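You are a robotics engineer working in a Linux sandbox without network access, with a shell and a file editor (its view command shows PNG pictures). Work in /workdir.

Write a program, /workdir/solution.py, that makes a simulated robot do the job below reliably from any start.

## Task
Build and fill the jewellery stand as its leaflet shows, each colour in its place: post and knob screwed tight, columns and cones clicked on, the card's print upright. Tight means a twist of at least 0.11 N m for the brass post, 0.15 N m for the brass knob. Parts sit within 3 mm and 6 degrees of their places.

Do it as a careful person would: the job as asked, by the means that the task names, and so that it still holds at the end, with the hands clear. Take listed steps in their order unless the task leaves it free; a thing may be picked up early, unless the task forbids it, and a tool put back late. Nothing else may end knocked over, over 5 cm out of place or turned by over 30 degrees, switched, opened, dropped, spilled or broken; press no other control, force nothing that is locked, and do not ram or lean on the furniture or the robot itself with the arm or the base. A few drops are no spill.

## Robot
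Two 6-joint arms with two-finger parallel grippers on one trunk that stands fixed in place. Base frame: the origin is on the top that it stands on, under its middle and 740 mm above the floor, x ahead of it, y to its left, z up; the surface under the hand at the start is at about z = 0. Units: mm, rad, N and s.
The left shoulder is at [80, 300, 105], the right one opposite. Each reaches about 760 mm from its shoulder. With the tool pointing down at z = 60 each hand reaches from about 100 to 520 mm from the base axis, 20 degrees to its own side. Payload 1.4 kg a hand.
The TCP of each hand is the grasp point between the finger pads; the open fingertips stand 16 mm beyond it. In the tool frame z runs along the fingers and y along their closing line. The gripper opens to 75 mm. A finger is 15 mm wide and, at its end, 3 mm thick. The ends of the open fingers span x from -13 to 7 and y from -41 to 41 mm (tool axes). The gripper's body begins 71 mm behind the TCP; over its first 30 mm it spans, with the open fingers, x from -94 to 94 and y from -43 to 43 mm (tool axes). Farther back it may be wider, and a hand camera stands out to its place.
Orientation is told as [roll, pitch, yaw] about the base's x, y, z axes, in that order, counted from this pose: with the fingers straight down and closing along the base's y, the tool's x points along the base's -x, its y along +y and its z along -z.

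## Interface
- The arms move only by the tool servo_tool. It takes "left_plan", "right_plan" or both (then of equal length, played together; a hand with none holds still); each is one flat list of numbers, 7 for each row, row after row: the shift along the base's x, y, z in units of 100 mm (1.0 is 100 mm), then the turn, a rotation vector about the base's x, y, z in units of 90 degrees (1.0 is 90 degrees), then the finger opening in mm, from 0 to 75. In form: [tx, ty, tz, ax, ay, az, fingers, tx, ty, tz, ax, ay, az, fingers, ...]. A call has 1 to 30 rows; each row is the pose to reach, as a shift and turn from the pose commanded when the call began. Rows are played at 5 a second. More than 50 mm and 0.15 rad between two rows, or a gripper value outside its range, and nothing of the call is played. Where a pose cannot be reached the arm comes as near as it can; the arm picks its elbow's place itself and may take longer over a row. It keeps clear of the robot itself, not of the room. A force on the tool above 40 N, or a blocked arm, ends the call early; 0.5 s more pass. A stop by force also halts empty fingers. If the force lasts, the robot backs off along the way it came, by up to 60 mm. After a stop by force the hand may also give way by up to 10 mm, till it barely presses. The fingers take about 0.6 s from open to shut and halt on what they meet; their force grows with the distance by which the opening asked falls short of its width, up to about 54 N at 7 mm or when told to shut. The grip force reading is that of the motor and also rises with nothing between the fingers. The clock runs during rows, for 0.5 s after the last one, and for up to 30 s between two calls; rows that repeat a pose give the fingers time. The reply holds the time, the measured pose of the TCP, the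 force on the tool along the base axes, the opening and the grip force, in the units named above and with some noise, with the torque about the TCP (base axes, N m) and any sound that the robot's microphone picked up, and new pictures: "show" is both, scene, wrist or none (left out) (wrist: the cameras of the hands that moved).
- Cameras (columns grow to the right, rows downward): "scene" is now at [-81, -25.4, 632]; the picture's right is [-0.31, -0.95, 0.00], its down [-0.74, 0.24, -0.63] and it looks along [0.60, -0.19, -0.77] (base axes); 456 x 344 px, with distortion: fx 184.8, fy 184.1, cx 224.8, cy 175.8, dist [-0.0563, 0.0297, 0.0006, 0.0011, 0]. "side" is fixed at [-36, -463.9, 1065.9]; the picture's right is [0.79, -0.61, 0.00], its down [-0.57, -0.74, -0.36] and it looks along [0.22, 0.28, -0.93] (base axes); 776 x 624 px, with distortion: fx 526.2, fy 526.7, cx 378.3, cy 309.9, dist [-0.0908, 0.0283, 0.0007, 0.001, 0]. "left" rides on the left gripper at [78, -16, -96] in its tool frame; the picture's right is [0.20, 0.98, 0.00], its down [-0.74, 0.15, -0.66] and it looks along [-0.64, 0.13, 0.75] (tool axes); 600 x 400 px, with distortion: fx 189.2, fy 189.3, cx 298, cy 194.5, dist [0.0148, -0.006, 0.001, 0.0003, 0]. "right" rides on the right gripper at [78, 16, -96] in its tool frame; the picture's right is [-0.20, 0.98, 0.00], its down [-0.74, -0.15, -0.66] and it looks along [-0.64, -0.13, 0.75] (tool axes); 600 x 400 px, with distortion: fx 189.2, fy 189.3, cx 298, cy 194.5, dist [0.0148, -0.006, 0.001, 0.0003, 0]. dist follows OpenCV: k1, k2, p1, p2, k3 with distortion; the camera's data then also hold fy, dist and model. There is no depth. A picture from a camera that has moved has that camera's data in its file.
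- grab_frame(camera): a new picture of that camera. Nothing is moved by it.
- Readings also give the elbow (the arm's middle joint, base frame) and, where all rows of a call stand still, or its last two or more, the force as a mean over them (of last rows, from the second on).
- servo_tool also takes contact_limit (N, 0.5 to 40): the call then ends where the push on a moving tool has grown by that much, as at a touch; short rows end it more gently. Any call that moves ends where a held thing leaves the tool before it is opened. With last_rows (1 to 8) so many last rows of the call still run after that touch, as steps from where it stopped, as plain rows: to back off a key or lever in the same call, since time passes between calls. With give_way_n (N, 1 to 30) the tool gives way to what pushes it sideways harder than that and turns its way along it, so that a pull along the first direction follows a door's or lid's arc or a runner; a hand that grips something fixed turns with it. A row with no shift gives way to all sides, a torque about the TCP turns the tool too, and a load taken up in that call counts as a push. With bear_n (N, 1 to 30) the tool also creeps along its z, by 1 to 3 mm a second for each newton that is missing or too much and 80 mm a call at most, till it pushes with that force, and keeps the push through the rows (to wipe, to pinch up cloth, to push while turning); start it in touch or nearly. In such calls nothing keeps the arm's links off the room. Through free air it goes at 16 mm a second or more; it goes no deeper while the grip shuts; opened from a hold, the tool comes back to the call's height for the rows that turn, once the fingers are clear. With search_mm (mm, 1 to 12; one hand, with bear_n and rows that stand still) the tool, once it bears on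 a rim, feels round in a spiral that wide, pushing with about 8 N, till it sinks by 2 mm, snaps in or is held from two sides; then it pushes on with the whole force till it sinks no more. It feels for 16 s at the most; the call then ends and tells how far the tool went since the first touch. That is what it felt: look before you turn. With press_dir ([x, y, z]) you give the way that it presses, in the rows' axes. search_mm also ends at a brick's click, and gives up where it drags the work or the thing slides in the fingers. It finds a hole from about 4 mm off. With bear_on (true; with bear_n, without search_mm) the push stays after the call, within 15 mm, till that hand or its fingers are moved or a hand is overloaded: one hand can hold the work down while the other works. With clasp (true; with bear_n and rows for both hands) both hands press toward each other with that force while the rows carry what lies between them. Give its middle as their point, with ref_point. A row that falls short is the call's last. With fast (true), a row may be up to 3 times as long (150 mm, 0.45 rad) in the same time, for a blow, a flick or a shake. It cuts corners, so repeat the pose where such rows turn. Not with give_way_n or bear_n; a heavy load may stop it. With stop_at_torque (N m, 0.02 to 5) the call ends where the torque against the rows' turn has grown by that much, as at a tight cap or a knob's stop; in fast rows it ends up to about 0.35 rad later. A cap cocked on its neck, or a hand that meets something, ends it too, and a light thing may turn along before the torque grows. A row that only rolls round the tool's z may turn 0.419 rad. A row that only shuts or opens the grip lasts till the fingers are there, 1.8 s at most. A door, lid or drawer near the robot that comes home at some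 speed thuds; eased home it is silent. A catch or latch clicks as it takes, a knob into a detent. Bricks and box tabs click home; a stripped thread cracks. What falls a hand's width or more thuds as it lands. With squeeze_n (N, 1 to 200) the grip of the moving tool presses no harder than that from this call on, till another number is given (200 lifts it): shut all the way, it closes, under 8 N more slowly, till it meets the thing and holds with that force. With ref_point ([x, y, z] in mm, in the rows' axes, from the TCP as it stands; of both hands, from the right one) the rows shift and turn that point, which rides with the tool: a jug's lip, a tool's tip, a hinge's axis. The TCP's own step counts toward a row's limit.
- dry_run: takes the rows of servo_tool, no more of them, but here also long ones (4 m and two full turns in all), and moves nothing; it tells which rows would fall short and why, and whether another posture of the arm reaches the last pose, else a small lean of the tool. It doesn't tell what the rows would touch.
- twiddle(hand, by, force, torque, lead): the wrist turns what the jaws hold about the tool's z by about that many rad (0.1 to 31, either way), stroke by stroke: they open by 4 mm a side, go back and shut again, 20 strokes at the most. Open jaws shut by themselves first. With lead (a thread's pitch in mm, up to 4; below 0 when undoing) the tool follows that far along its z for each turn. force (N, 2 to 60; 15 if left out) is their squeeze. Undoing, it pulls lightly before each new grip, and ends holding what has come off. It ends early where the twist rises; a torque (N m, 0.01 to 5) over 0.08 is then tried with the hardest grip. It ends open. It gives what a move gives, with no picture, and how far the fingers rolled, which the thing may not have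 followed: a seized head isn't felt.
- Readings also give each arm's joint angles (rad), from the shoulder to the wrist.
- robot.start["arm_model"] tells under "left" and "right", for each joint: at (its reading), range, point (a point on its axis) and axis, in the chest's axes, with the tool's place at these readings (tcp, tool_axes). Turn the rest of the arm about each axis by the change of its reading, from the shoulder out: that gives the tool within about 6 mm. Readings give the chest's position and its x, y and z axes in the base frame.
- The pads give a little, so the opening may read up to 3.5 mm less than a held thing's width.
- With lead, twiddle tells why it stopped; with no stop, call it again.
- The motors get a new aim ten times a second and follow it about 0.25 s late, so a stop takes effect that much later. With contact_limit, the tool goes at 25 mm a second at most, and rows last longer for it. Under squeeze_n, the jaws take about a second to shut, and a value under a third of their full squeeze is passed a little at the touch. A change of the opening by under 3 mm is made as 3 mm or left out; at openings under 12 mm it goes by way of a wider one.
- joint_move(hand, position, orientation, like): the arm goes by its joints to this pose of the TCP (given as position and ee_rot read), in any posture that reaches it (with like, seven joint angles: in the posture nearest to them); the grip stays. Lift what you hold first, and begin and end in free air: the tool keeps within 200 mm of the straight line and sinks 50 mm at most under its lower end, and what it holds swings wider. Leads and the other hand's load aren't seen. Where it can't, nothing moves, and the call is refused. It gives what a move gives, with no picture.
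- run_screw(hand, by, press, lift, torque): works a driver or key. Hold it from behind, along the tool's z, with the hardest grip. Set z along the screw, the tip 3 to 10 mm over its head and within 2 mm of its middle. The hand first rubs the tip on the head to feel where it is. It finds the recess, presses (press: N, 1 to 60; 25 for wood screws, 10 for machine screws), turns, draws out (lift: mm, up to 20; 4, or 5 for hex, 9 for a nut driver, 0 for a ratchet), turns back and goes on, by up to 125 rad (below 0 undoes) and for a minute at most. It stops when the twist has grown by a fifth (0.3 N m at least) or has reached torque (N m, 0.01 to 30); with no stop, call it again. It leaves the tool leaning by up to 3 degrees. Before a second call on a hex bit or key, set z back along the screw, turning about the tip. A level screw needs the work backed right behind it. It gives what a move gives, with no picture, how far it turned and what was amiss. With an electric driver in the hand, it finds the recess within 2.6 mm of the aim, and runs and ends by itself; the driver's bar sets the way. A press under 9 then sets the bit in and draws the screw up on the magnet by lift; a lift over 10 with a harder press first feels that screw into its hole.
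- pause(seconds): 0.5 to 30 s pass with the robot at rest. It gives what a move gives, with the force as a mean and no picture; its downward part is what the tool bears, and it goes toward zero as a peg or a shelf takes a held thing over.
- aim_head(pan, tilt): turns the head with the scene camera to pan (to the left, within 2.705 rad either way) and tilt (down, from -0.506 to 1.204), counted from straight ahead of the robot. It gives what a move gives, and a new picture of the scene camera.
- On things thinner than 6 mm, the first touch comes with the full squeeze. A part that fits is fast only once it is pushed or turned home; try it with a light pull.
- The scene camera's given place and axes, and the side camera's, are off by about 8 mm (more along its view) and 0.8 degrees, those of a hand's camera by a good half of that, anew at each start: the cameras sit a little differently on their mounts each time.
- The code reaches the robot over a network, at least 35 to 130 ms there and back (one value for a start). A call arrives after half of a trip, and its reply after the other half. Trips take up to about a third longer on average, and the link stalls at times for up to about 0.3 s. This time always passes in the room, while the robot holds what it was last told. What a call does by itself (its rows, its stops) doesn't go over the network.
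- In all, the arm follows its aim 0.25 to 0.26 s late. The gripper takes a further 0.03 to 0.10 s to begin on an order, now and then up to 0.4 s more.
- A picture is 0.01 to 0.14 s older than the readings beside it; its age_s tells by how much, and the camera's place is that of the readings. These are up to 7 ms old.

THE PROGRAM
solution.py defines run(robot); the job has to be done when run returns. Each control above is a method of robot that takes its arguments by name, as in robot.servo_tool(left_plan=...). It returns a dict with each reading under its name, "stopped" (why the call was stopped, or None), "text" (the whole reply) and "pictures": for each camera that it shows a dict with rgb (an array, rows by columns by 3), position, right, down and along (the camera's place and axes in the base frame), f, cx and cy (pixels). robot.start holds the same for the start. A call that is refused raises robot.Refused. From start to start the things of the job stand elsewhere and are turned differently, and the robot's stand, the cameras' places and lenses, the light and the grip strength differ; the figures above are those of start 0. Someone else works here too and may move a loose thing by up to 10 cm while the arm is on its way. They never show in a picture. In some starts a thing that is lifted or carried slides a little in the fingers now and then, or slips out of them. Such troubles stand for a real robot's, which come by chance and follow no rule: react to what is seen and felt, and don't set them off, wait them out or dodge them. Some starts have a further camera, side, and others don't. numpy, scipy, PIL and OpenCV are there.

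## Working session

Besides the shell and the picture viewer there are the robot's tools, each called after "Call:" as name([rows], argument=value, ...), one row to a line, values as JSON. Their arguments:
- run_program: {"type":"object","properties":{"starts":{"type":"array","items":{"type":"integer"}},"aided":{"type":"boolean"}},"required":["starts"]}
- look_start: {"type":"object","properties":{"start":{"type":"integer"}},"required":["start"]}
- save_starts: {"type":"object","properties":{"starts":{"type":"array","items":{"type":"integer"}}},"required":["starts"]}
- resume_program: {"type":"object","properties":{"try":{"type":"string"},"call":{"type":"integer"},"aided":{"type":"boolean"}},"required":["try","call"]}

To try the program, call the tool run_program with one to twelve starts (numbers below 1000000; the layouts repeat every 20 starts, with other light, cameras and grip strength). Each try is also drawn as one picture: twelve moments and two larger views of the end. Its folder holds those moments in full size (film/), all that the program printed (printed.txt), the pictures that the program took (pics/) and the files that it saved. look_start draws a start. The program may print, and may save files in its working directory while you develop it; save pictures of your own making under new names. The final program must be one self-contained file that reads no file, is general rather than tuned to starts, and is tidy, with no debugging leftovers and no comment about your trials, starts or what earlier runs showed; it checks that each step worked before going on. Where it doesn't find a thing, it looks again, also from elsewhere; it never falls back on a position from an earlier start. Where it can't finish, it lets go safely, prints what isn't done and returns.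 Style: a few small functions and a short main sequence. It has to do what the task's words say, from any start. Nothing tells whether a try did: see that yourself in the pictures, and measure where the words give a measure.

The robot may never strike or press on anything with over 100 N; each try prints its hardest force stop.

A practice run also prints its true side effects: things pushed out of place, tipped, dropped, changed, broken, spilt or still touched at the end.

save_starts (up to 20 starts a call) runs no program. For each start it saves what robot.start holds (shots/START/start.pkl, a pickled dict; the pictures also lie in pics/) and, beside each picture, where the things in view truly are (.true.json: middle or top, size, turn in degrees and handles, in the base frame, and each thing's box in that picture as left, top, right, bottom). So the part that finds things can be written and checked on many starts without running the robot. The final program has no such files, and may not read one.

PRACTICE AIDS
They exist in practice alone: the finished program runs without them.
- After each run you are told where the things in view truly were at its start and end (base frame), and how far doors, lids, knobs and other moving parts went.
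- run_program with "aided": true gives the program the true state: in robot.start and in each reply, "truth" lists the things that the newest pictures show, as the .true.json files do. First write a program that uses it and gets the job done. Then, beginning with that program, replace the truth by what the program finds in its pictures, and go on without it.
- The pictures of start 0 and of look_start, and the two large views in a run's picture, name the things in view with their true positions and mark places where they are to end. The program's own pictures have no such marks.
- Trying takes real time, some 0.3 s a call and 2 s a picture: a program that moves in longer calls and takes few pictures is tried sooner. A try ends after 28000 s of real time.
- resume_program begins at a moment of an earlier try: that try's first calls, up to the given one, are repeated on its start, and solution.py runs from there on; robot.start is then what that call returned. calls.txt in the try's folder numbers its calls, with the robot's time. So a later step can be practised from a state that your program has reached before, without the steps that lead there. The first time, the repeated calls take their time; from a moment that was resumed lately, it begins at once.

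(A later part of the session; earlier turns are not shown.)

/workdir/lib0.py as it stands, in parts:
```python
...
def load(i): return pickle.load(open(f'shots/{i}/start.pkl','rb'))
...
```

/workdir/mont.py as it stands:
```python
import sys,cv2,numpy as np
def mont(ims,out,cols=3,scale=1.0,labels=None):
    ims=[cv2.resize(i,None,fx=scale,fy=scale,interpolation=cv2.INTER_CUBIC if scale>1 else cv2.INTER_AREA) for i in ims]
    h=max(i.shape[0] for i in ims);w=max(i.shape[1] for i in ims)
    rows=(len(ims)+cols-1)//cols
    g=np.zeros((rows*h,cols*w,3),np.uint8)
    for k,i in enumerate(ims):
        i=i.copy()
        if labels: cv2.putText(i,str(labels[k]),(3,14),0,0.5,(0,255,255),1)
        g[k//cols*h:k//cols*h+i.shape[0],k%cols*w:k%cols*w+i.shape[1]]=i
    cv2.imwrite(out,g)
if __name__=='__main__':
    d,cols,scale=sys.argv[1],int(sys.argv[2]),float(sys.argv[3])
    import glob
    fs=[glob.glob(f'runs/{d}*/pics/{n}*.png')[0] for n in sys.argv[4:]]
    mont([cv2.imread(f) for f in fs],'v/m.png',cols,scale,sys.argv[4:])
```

View /workdir/v/m.png

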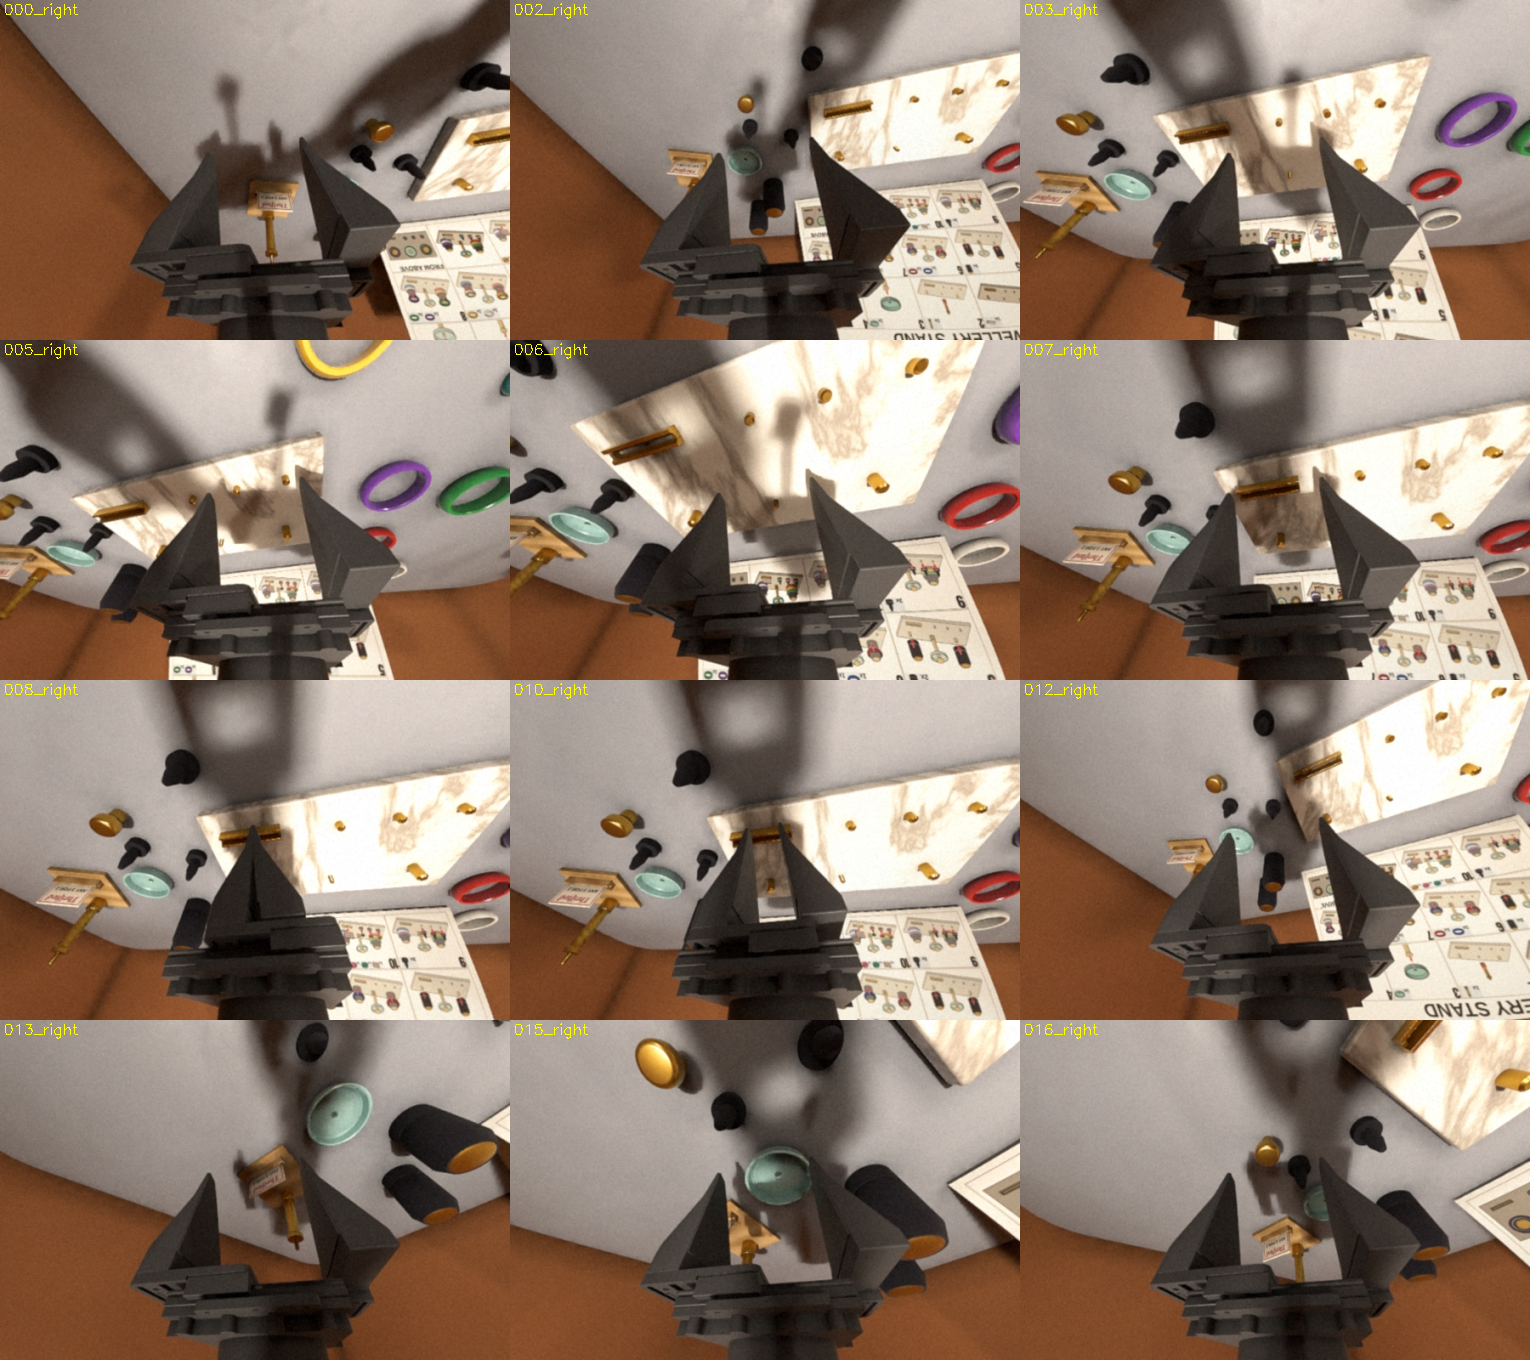

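```bash
cd /workdir; cat base0.py base1.py; python3 - <<'E'
import pickle,cv2,numpy as np
from mont import mont
ims=[cv2.imread(f'shots/{i}/pics/000_scene.png') if __import__('os').path.exists(f'shots/{i}/pics/000_scene.png') else None for i in range(20)]
mont([i[20:300,40:440] for i in ims],'v/m.png',5,0.78,list(range(20)))
E
```

```text
from eng import *
G=dict(H=20,ch=1.,cr=5.,chh=38.,cc=1.,pr=4.,ph=30.,pc=.7,sr=2.,sh=32.,x0=-100,y0=40,x1=100,y1=40,x2=-110,y2=-45,x3=-55,y3=-45,x4=0,y4=-45,x5=0,y5=45,bias=0.)
def pegprof(G,i):
    r,h,c=(G['cr'],G['chh'],G['cc']) if i<2 else (G['pr'],G['ph'],G['pc']) if i<5 else (G['sr'],G['sh'],.3)
    return [(r,G['H']),(r,h-c),(r-c,h)]
def base_items(G,c):
    """list of (fun(G)->X, N, kind, weight)"""
    out=[]
    for i in range(6):
        o=np.array([G[f'x{i}'],G[f'y{i}'],0]);X,N,S,A=lathe(pegprof(G,i),c-o,1.2)
        out.append((lambda G,i=i,S=S,A=A:lathe_at(pegprof(G,i),S,A)+[G[f'x{i}'],G[f'y{i}'],0],N,'brass',1.))
    for n,t,half,ln in(((1,0),(0,1),150,85),((-1,0),(0,1),150,85),((0,1),(1,0),85,150),((0,-1),(1,0),85,150)):
        n=np.array([*n,0.]);t=np.array([*t,0.]);s=np.arange(-ln+6,ln-5,4.)
        pr=lambda G,half=half:np.array([(half-G['ch'],0),(half,G['ch']),(half,G['H']-G['ch']),(half-G['ch'],G['H'])])
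        P=pr(G);k=np.argmax((P[:,0]-c@n)/(c[2]-P[:,1]))
        f=lambda G,pr=pr,k=k,n=n,t=t,s=s:pr(G)[k,0]*n+[0,0,pr(G)[k,1]]+s[:,None]*t
        X=f(G);N=np.cross(X-c,t);N/=np.linalg.norm(N,axis=1)[:,None];N*=np.sign(N@n)[:,None]
        out.append((f,N,'light' if k>1 else 'any',1. if k>1 else .4))
    return out
def observe(p,pose,mask,G,reach):
    img=p['rgb'].astype(np.float32);obs=[]
    for f,N,kind,w0 in base_items(G,pose[0]):
        X=f(G);uv,n=normals(p,pose,X,N);d,w=edges(img,mask,uv,n,kind,reach)
        w=w*w0*(((X-pose[0])@pose[1][:,2])>20)
        obs.append((f,uv+d[:,None]*n,n,w,kind))
    return obs
def coarse(p,pose,mask,G):
    img=p['rgb'].astype(np.float32);Y=img[...,0]*.6+img[...,1]*.4
    y=np.clip(((Y-img[...,2])/(Y+12)-.35)/.2,0,1)*(1-mask);y=cv2.GaussianBlur(y.astype(np.float32),(0,0),2.5)
    X=np.array([(G[f'x{i}'],G[f'y{i}'],26) for i in range(6)]+[(70,-50,26),(120,-50,26)],float)
    L=cv2.GaussianBlur(np.log(img.mean(-1)+20),(0,0),2);gx=cv2.Sobel(L,-1,1,0)/8*(1-mask);gy=cv2.Sobel(L,-1,0,1)/8*(1-mask)
    its=base_items(G,pose[0])[6:];XE=np.vstack([f(G)[::3] for f,*_ in its]);NE=np.vstack([N[::3] for f,N,*_ in its]);uv,n=normals(p,pose,XE,NE)
    rng=np.random.default_rng(0);best=np.zeros(6);bs=-9
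    for sig in(1,.5,.25,.12):
        x=best+rng.normal(size=(1500,6))*sig*np.array([4,4,4,45,45,45]);x[0]=best
        Rs=Rot.from_rotvec(x[:,3:]/1000).as_matrix()@pose[1]
        Yc=np.einsum('knj,kji->kni',np.vstack([X,XE])[None]-(pose[0]+x[:,None,:3]),Rs)
        q=proj(p,(np.zeros(3),np.eye(3)),Yc).astype(np.float32)
        sm=lambda im,q:cv2.remap(im,q[...,0],q[...,1],cv2.INTER_LINEAR)
        e=-(sm(gx,q[:,8:])*n[:,0]+sm(gy,q[:,8:])*n[:,1])
        sc=np.minimum(sm(y,q[:,:8]),.6).mean(1)+np.clip(e,-.02,.04).mean(1)*15
        best=x[sc.argmax()]
    return moved(pose,best)
def refine(p,pose,mask,G,reaches=(6,4,3,2,2)):
    for reach in reaches:
        obs=observe(p,pose,mask,G,reach)
        X=np.vstack([o[0](G) for o in obs]);q=np.vstack([o[1] for o in obs]);n=np.vstack([o[2] for o in obs]);w=np.concatenate([o[3] for o in obs])
        f=lambda x:np.r_[((proj(p,moved(pose,x),X)-q)*n).sum(1)*w,x*.02]
        r=least_squares(f,np.zeros(6),loss='cauchy',f_scale=reach/5,max_nfev=8);pose=moved(pose,r.x)
    res=r.fun[:-6][w>.3]
    return pose,obs,np.median(np.abs(res)),(np.abs(res)<.6).sum()
def overlay(p,pose,G,obs,z=2):
    im=cv2.resize(p['rgb'][:,:,::-1],None,fx=z,fy=z,interpolation=cv2.INTER_CUBIC)
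    for f,q,n,w,kind in obs:
        for a,b,ww in zip(proj(p,pose,f(G)),q,w):
            if abs(a).max()<1000: cv2.circle(im,tuple(np.round((a+.5)*z-.5).astype(int)),1 if z>2 else 0,(255,0,0) if ww>.2 else (0,0,255),-1)
    return im
if __name__=='__main__':
    from mont import mont
    D={}
    for n,(bx,by,yaw) in {3:(329,-227,-88),1:(306,-234,-99),7:(317,-242,-92)}.items():
        Rb=rv([0,0,np.radians(yaw)]);ob=np.array([bx,by,0]);D[n]=[]
        L=pickle.load(open(f'runs/004_start{n}/log.pkl','rb'))
        for t,r in L:
            if not r.get('pictures'): continue
            p=r['pictures']['right'];c,R=campose(p);pose0=(Rb.T@(c-ob),Rb.T@R)
            mask=finger_mask(p,MOUNT['right'],r['right_grip_width'],9)
            pose=coarse(p,pose0,mask,G);pose,obs,med,cnt=refine(p,pose,mask,G)
            D[n].append(dict(p=p,r=r,pose=pose,pose0=pose0,mask=mask,med=med,cnt=cnt,obs=obs,B=(ob,Rb)))
        print(n,[(round(float(d['med']),2),int(d['cnt'])) for d in D[n]])
    mont([overlay(d['p'],d['pose'],G,d['obs']) for d in D[3][:4]],'v/m.png',2,0.85)
    for n in D:
        for d in D[n]: del d['obs']
    pickle.dump(D,open('D.pkl','wb'))
from base0 import *
D=pickle.load(open('D.pkl','rb'))
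G.update(H=15,chh=34,ph=25,sh=27,cr=5.5)
V=[d for n in D for d in D[n]]
for d in V:
    d['pose']=coarse(d['p'],d['pose0'],d['mask'],G);d['pose'],_,d['med'],d['cnt']=refine(d['p'],d['pose'],d['mask'],G)
keys=list(G)
for it in range(6):
    Hs=np.eye(len(keys))*1e-3;gs=np.zeros(len(keys));tot=[]
    for d in V:
        p=d['p'];d['pose'],obs,d['med'],d['cnt']=refine(p,d['pose'],d['mask'],G,(4,2.5) if it<3 else (2,))
        if sum((o[3]>.3).sum()>8 for o in obs[:6])<3: d['good']=False;continue
        d['good']=True
        q=np.vstack([o[1] for o in obs]);n=np.vstack([o[2] for o in obs]);w=np.concatenate([o[3] for o in obs])
        sg=np.concatenate([np.full(len(o[3]),{'brass':1,'light':-1,'any':0}[o[4]]) for o in obs])
        f=lambda x,G:((proj(p,moved(d['pose'],x),np.vstack([o[0](G) for o in obs]))-q)*n).sum(1)-sg*G['bias']
        r=f(np.zeros(6),G);W=w/np.sqrt(1+(r/(.6 if it<3 else .3))**2);tot.append(np.abs(r[w>.3]))
        Jp=np.array([(f(e*.01,G)-r)/.01 for e in np.eye(6)]).T*W[:,None]
        Jg=np.array([(f(np.zeros(6),{**G,k:G[k]+.01})-r)/.01 for k in keys]).T*W[:,None]
        Pm=Jp@np.linalg.solve(Jp.T@Jp+np.eye(6)*1e-4,Jp.T@np.c_[Jg,r*W]);A=np.c_[Jg,r*W]-Pm
        Hs+=A[:,:-1].T@A[:,:-1];gs+=A[:,:-1].T@A[:,-1]
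    dx=-np.linalg.solve(Hs,gs)
    for k,x in zip(keys,dx): G[k]+=x*1.3
    print(len(tot),np.median(np.concatenate(tot)).round(3),{k:round(float(v),2) for k,v in G.items()} if it in(2,5) else '')
pickle.dump(D,open('D.pkl','wb'));pickle.dump(G,open('G.pkl','wb'))
```

View /workdir/v/m.png

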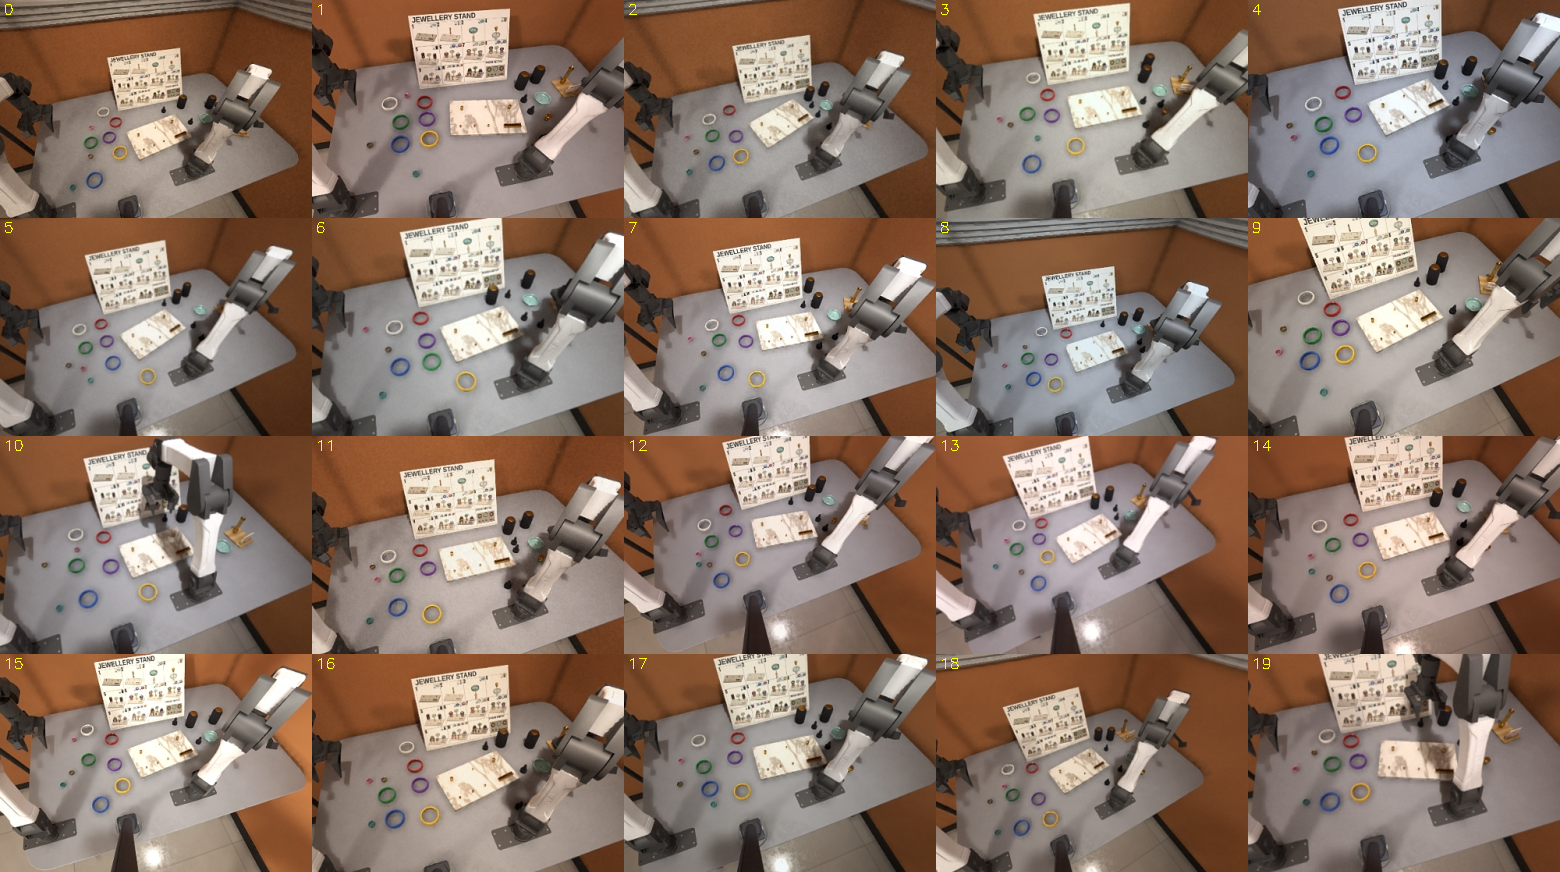

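```bash
cd /workdir; cat kin.py; python3 - <<'E'
import pickle,numpy as np
s=pickle.load(open('shots/3/start.pkl','rb'))
for h in ('left','right'):
    m=s['arm_model'][h]
    print(h,{k:(v if k!='joints' else [(j['at'],j['range']) for j in v]) for k,v in m.items()} if isinstance(m,dict) else m)
print(s['pictures']['scene'].keys())
print(pickle.load(open('G.pkl','rb')))
for i in range(20):
    s=pickle.load(open(f'shots/{i}/start.pkl','rb'));print(i,s['chest position'],s['head pan, tilt'],s['pictures']['scene']['position'],s['pictures']['scene']['f'],s['pictures']['right']['f'],s['pictures']['right']['rgb'].shape,s['right_position'],s['left_position'])
E
```

```text
import numpy as np, pickle
from scipy.spatial.transform import Rotation as Rot
R0=np.diag([-1.,1,-1])
def ori(rpy): return Rot.from_euler('xyz',rpy).as_matrix()@R0
def rv(v): return Rot.from_rotvec(v).as_matrix()
J=[0,1,3,4,5,6]
class Kin:
    def __init__(s,start,h):
        m=start['arm_model'][h]
        s.at=np.array(m['at'])[J]; s.pt=np.array(m['point'])[J]+[0,0,105]; s.ax=np.array(m['axis'])[J]
        s.ax/=np.linalg.norm(s.ax,axis=1)[:,None]
        s.tcp=np.array(m['tcp'])+[0,0,105]; s.R=Rot.from_matrix(np.array(m['tool_axes']).T).as_matrix(); s.rng=np.array(m['range'])[J]
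    def fk(s,q,jac=False):
        R=np.eye(3);t=np.zeros(3);A=[];P=[]
        for i in range(6):
            A.append(R@s.ax[i]);P.append(R@s.pt[i]+t)
            Ri=rv(s.ax[i]*(q[i]-s.at[i])); t=t+R@(s.pt[i]-Ri@s.pt[i]); R=R@Ri
        p=R@s.tcp+t
        if jac:
            A=np.array(A);P=np.array(P)
            return p,R@s.R,np.vstack([np.cross(A,p-P).T,A.T]),A,P
        return p,R@s.R
    def ik(s,p,R,q=None):
        q=s.at.copy() if q is None else np.array(q)
        for it in range(60):
            p0,Ra,Jc,_,_=s.fk(q,True)
            e=np.r_[p-p0,200*Rot.from_matrix(R@Ra.T).as_rotvec()];Jc=Jc.copy();Jc[3:]*=200
            if np.abs(e).max()<1e-3: break
            dq=np.linalg.solve(Jc.T@Jc+np.eye(6)*10,Jc.T@e); q=q+dq/max(1,np.abs(dq).max()/0.3)
        return q,np.abs(e).max()
left {'at': [0.0096, 0.43843, 0.0, 1.33343, 1.3816, 1.56102, 0.01152], 'range': [[-2.58309, 3.01942], [-1.53589, 2.05949], [0.0, 0.0], [0.03491, 3.05433], [-1.53589, 1.53589], [0.03491, 3.10669], [-2.05949, 2.05949]], 'point': [[60.0, 300.0, -40.9], [80.0, 299.8, 0.0], [80.0, 299.8, 0.0], [192.0, 298.7, 239.1], [444.1, 296.3, 249.0], [482.7, 295.9, 174.5], [442.8, 295.9, 139.7]], 'axis': [[0.0, 0.0, -1.0], [0.0097, 1.0, 0.0], [0.0, 0.0, 0.0], [0.0097, 1.0, 0.0], [0.0097, 1.0, 0.0], [0.9999, -0.0097, -0.0118], [0.0119, 0.0097, 0.9999]], 'slides': [False, False, False, False, False, False, False], 'tcp': [397.2, 294.6, 9.2], 'tool_axes': [[-0.9999, -0.0018, 0.0119], [-0.0019, 1.0, -0.0097], [-0.0119, -0.0097, -0.9999]]}
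right {'at': [-1.08996, 0.38624, 0.0, 1.39399, 1.36048, 1.58057, -1.07285], 'range': [[-2.58309, 3.01942], [-1.53589, 2.05949], [0.0, 0.0], [0.03491, 3.05433], [-1.53589, 1.53589], [0.03491, 3.10669], [-2.05949, 2.05949]], 'point': [[60.0, -300.0, -40.9], [69.3, -317.7, 0.0], [69.3, -317.7, 0.0], [115.3, -405.9, 244.6], [231.9, -629.4, 252.3], [250.2, -664.5, 178.3], [231.6, -629.7, 143.0]], 'axis': [[0.0, 0.0, 1.0], [0.8866, 0.4626, 0.0], [0.0, 0.0, 0.0], [0.8866, 0.4626, 0.0], [0.8866, 0.4626, 0.0], [-0.4626, 0.8866, -0.0007], [-0.0084, -0.0052, -1.0]], 'slides': [False, False, False, False, False, False, False], 'tcp': [186.5, -629.6, 12.4], 'tool_axes': [[-0.9998, 0.017, 0.0083], [0.0169, 0.9998, -0.0053], [-0.0084, -0.0052, -1.0]]}
dict_keys(['position', 'right', 'down', 'along', 'f', 'cx', 'cy', 'fy', 'dist', 'model', 'age_s', 'rgb'])
{'H': np.float64(16.084502352198694), 'ch': np.float64(2.066581548465792), 'cr': np.float64(5.705166003150048), 'chh': np.float64(35.57600363876156), 'cc': np.float64(1.697029407017849), 'pr': np.float64(3.765854791971548), 'ph': np.float64(24.003555994406973), 'pc': np.float64(-0.03825485792076934), 'sr': np.float64(2.9757971960858187), 'sh': np.float64(26.466367259151305), 'x0': np.float64(-100.09596765356056), 'y0': np.float64(34.961020813310256), 'x1': np.float64(100.40719458554146), 'y1': np.float64(35.02165757484321), 'x2': np.float64(-109.99548122746249), 'y2': np.float64(-50.29511935024787), 'x3': np.float64(-54.740832786780295), 'y3': np.float64(-50.268911431261834), 'x4': np.float64(0.3803628238913622), 'y4': np.float64(-50.244825360126846), 'x5': np.float64(0.3429562906695615), 'y5': np.float64(40.2588924922733), 'bias': np.float64(0.08950751931648772)}
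0 [-0.1, -0.1, 105.0] [-0.311, 0.887] [-81.  -25.4 632. ] 184.8 189.2 (400, 600, 3) [169.8, -534.6, 121.6] [397.2, 295.0, 114.6]
1 [-0.0, -0.1, 105.2] [-0.204, 0.976] [-84.6 -15.6 624.8] 235.4 189.2 (400, 600, 3) [190.6, -627.6, 117.9] [397.0, 293.8, 114.6]
2 [0.0, -0.1, 105.0] [-0.321, 0.939] [-84.5 -25.1 627.8] 196.2 189.2 (400, 600, 3) [168.5, -534.8, 121.7] [397.3, 294.2, 114.8]
3 [0.1, -0.1, 105.1] [-0.213, 1.03] [-88.4 -15.4 620.9] 221.5 189.2 (400, 600, 3) [186.4, -629.7, 117.3] [397.4, 294.5, 114.4]
4 [0.0, -0.1, 105.0] [-0.332, 1.009] [-89.4 -24.4 622.3] 239.8 189.2 (400, 600, 3) [164.5, -536.3, 122.0] [397.9, 293.9, 113.8]
5 [-0.2, 0.0, 104.8] [-0.38, 0.991] [-89.5 -28.2 623.6] 188.7 189.2 (400, 600, 3) [186.6, -630.1, 117.3] [397.2, 295.0, 114.6]
6 [0.1, 0.0, 105.0] [-0.272, 0.988] [-86.6 -20.6 623.9] 239.6 189.2 (400, 600, 3) [182.3, -528.5, 122.5] [397.8, 294.2, 113.6]
7 [-0.2, -0.1, 104.9] [-0.272, 1.012] [-88.3 -20.1 622.1] 198.3 189.2 (400, 600, 3) [172.2, -532.7, 121.9] [398.2, 294.4, 114.6]
8 [0.1, 0.3, 105.1] [-0.304, 0.899] [-81.7 -24.6 630.9] 181.2 189.2 (400, 600, 3) [176.2, -531.8, 122.1] [396.2, 293.9, 119.4]
9 [0.1, -0.0, 105.0] [-0.401, 1.073] [-95.6 -27.3 617.6] 243.4 189.2 (400, 600, 3) [106.3, -638.8, 121.4] [397.3, 294.5, 115.4]
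10 [-0.0, 0.2, 105.0] [-0.356, 0.995] [-89.1 -26.5 623.4] 223.7 189.2 (400, 600, 3) [397.4, -293.9, 124.9] [397.6, 294.7, 124.3]
11 [0.0, -0.0, 104.9] [-0.283, 0.927] [-81.3 -22.8 626.4] 232.1 189.2 (400, 600, 3) [165.5, -535.5, 122.3] [397.5, 294.0, 114.1]
12 [-0.3, -0.1, 105.1] [-0.351, 1.133] [-98.7 -22.3 613.6] 188.9 189.2 (400, 600, 3) [190.3, -628.6, 117.4] [397.0, 294.6, 114.7]
13 [0.1, -0.0, 105.1] [-0.428, 1.117] [-99.6 -27.6 614.6] 185.9 189.2 (400, 600, 3) [186.8, -630.1, 117.0] [397.8, 294.6, 114.3]
14 [-0.2, -0.1, 105.1] [-0.302, 1.079] [-93.6 -20.7 617.3] 217.2 189.2 (400, 600, 3) [186.6, -629.5, 117.0] [397.6, 295.1, 114.6]
15 [0.0, -0.1, 105.0] [-0.284, 1.11] [-95.7 -18.7 615.1] 197.0 189.2 (400, 600, 3) [166.7, -535.5, 121.8] [397.2, 294.8, 114.6]
16 [-0.1, 0.2, 105.0] [-0.297, 0.941] [-84.1 -23.1 627.5] 237.4 189.2 (400, 600, 3) [183.5, -528.7, 122.3] [398.1, 294.8, 114.4]
17 [0.0, 0.1, 104.9] [-0.342, 1.075] [-94.2 -23.4 617.6] 208.3 189.2 (400, 600, 3) [166.0, -534.9, 122.2] [397.1, 294.7, 114.8]
18 [-0.1, -0.1, 104.8] [-0.48, 0.974] [-90.1 -36.4 622.5] 183.3 189.2 (400, 600, 3) [188.1, -629.6, 117.2] [398.2, 295.0, 114.1]
19 [0.1, -0.0, 105.0] [-0.26, 1.058] [-91.3 -18.2 618.6] 238.4 189.2 (400, 600, 3) [397.5, -294.8, 122.1] [397.6, 293.8, 106.2]
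```

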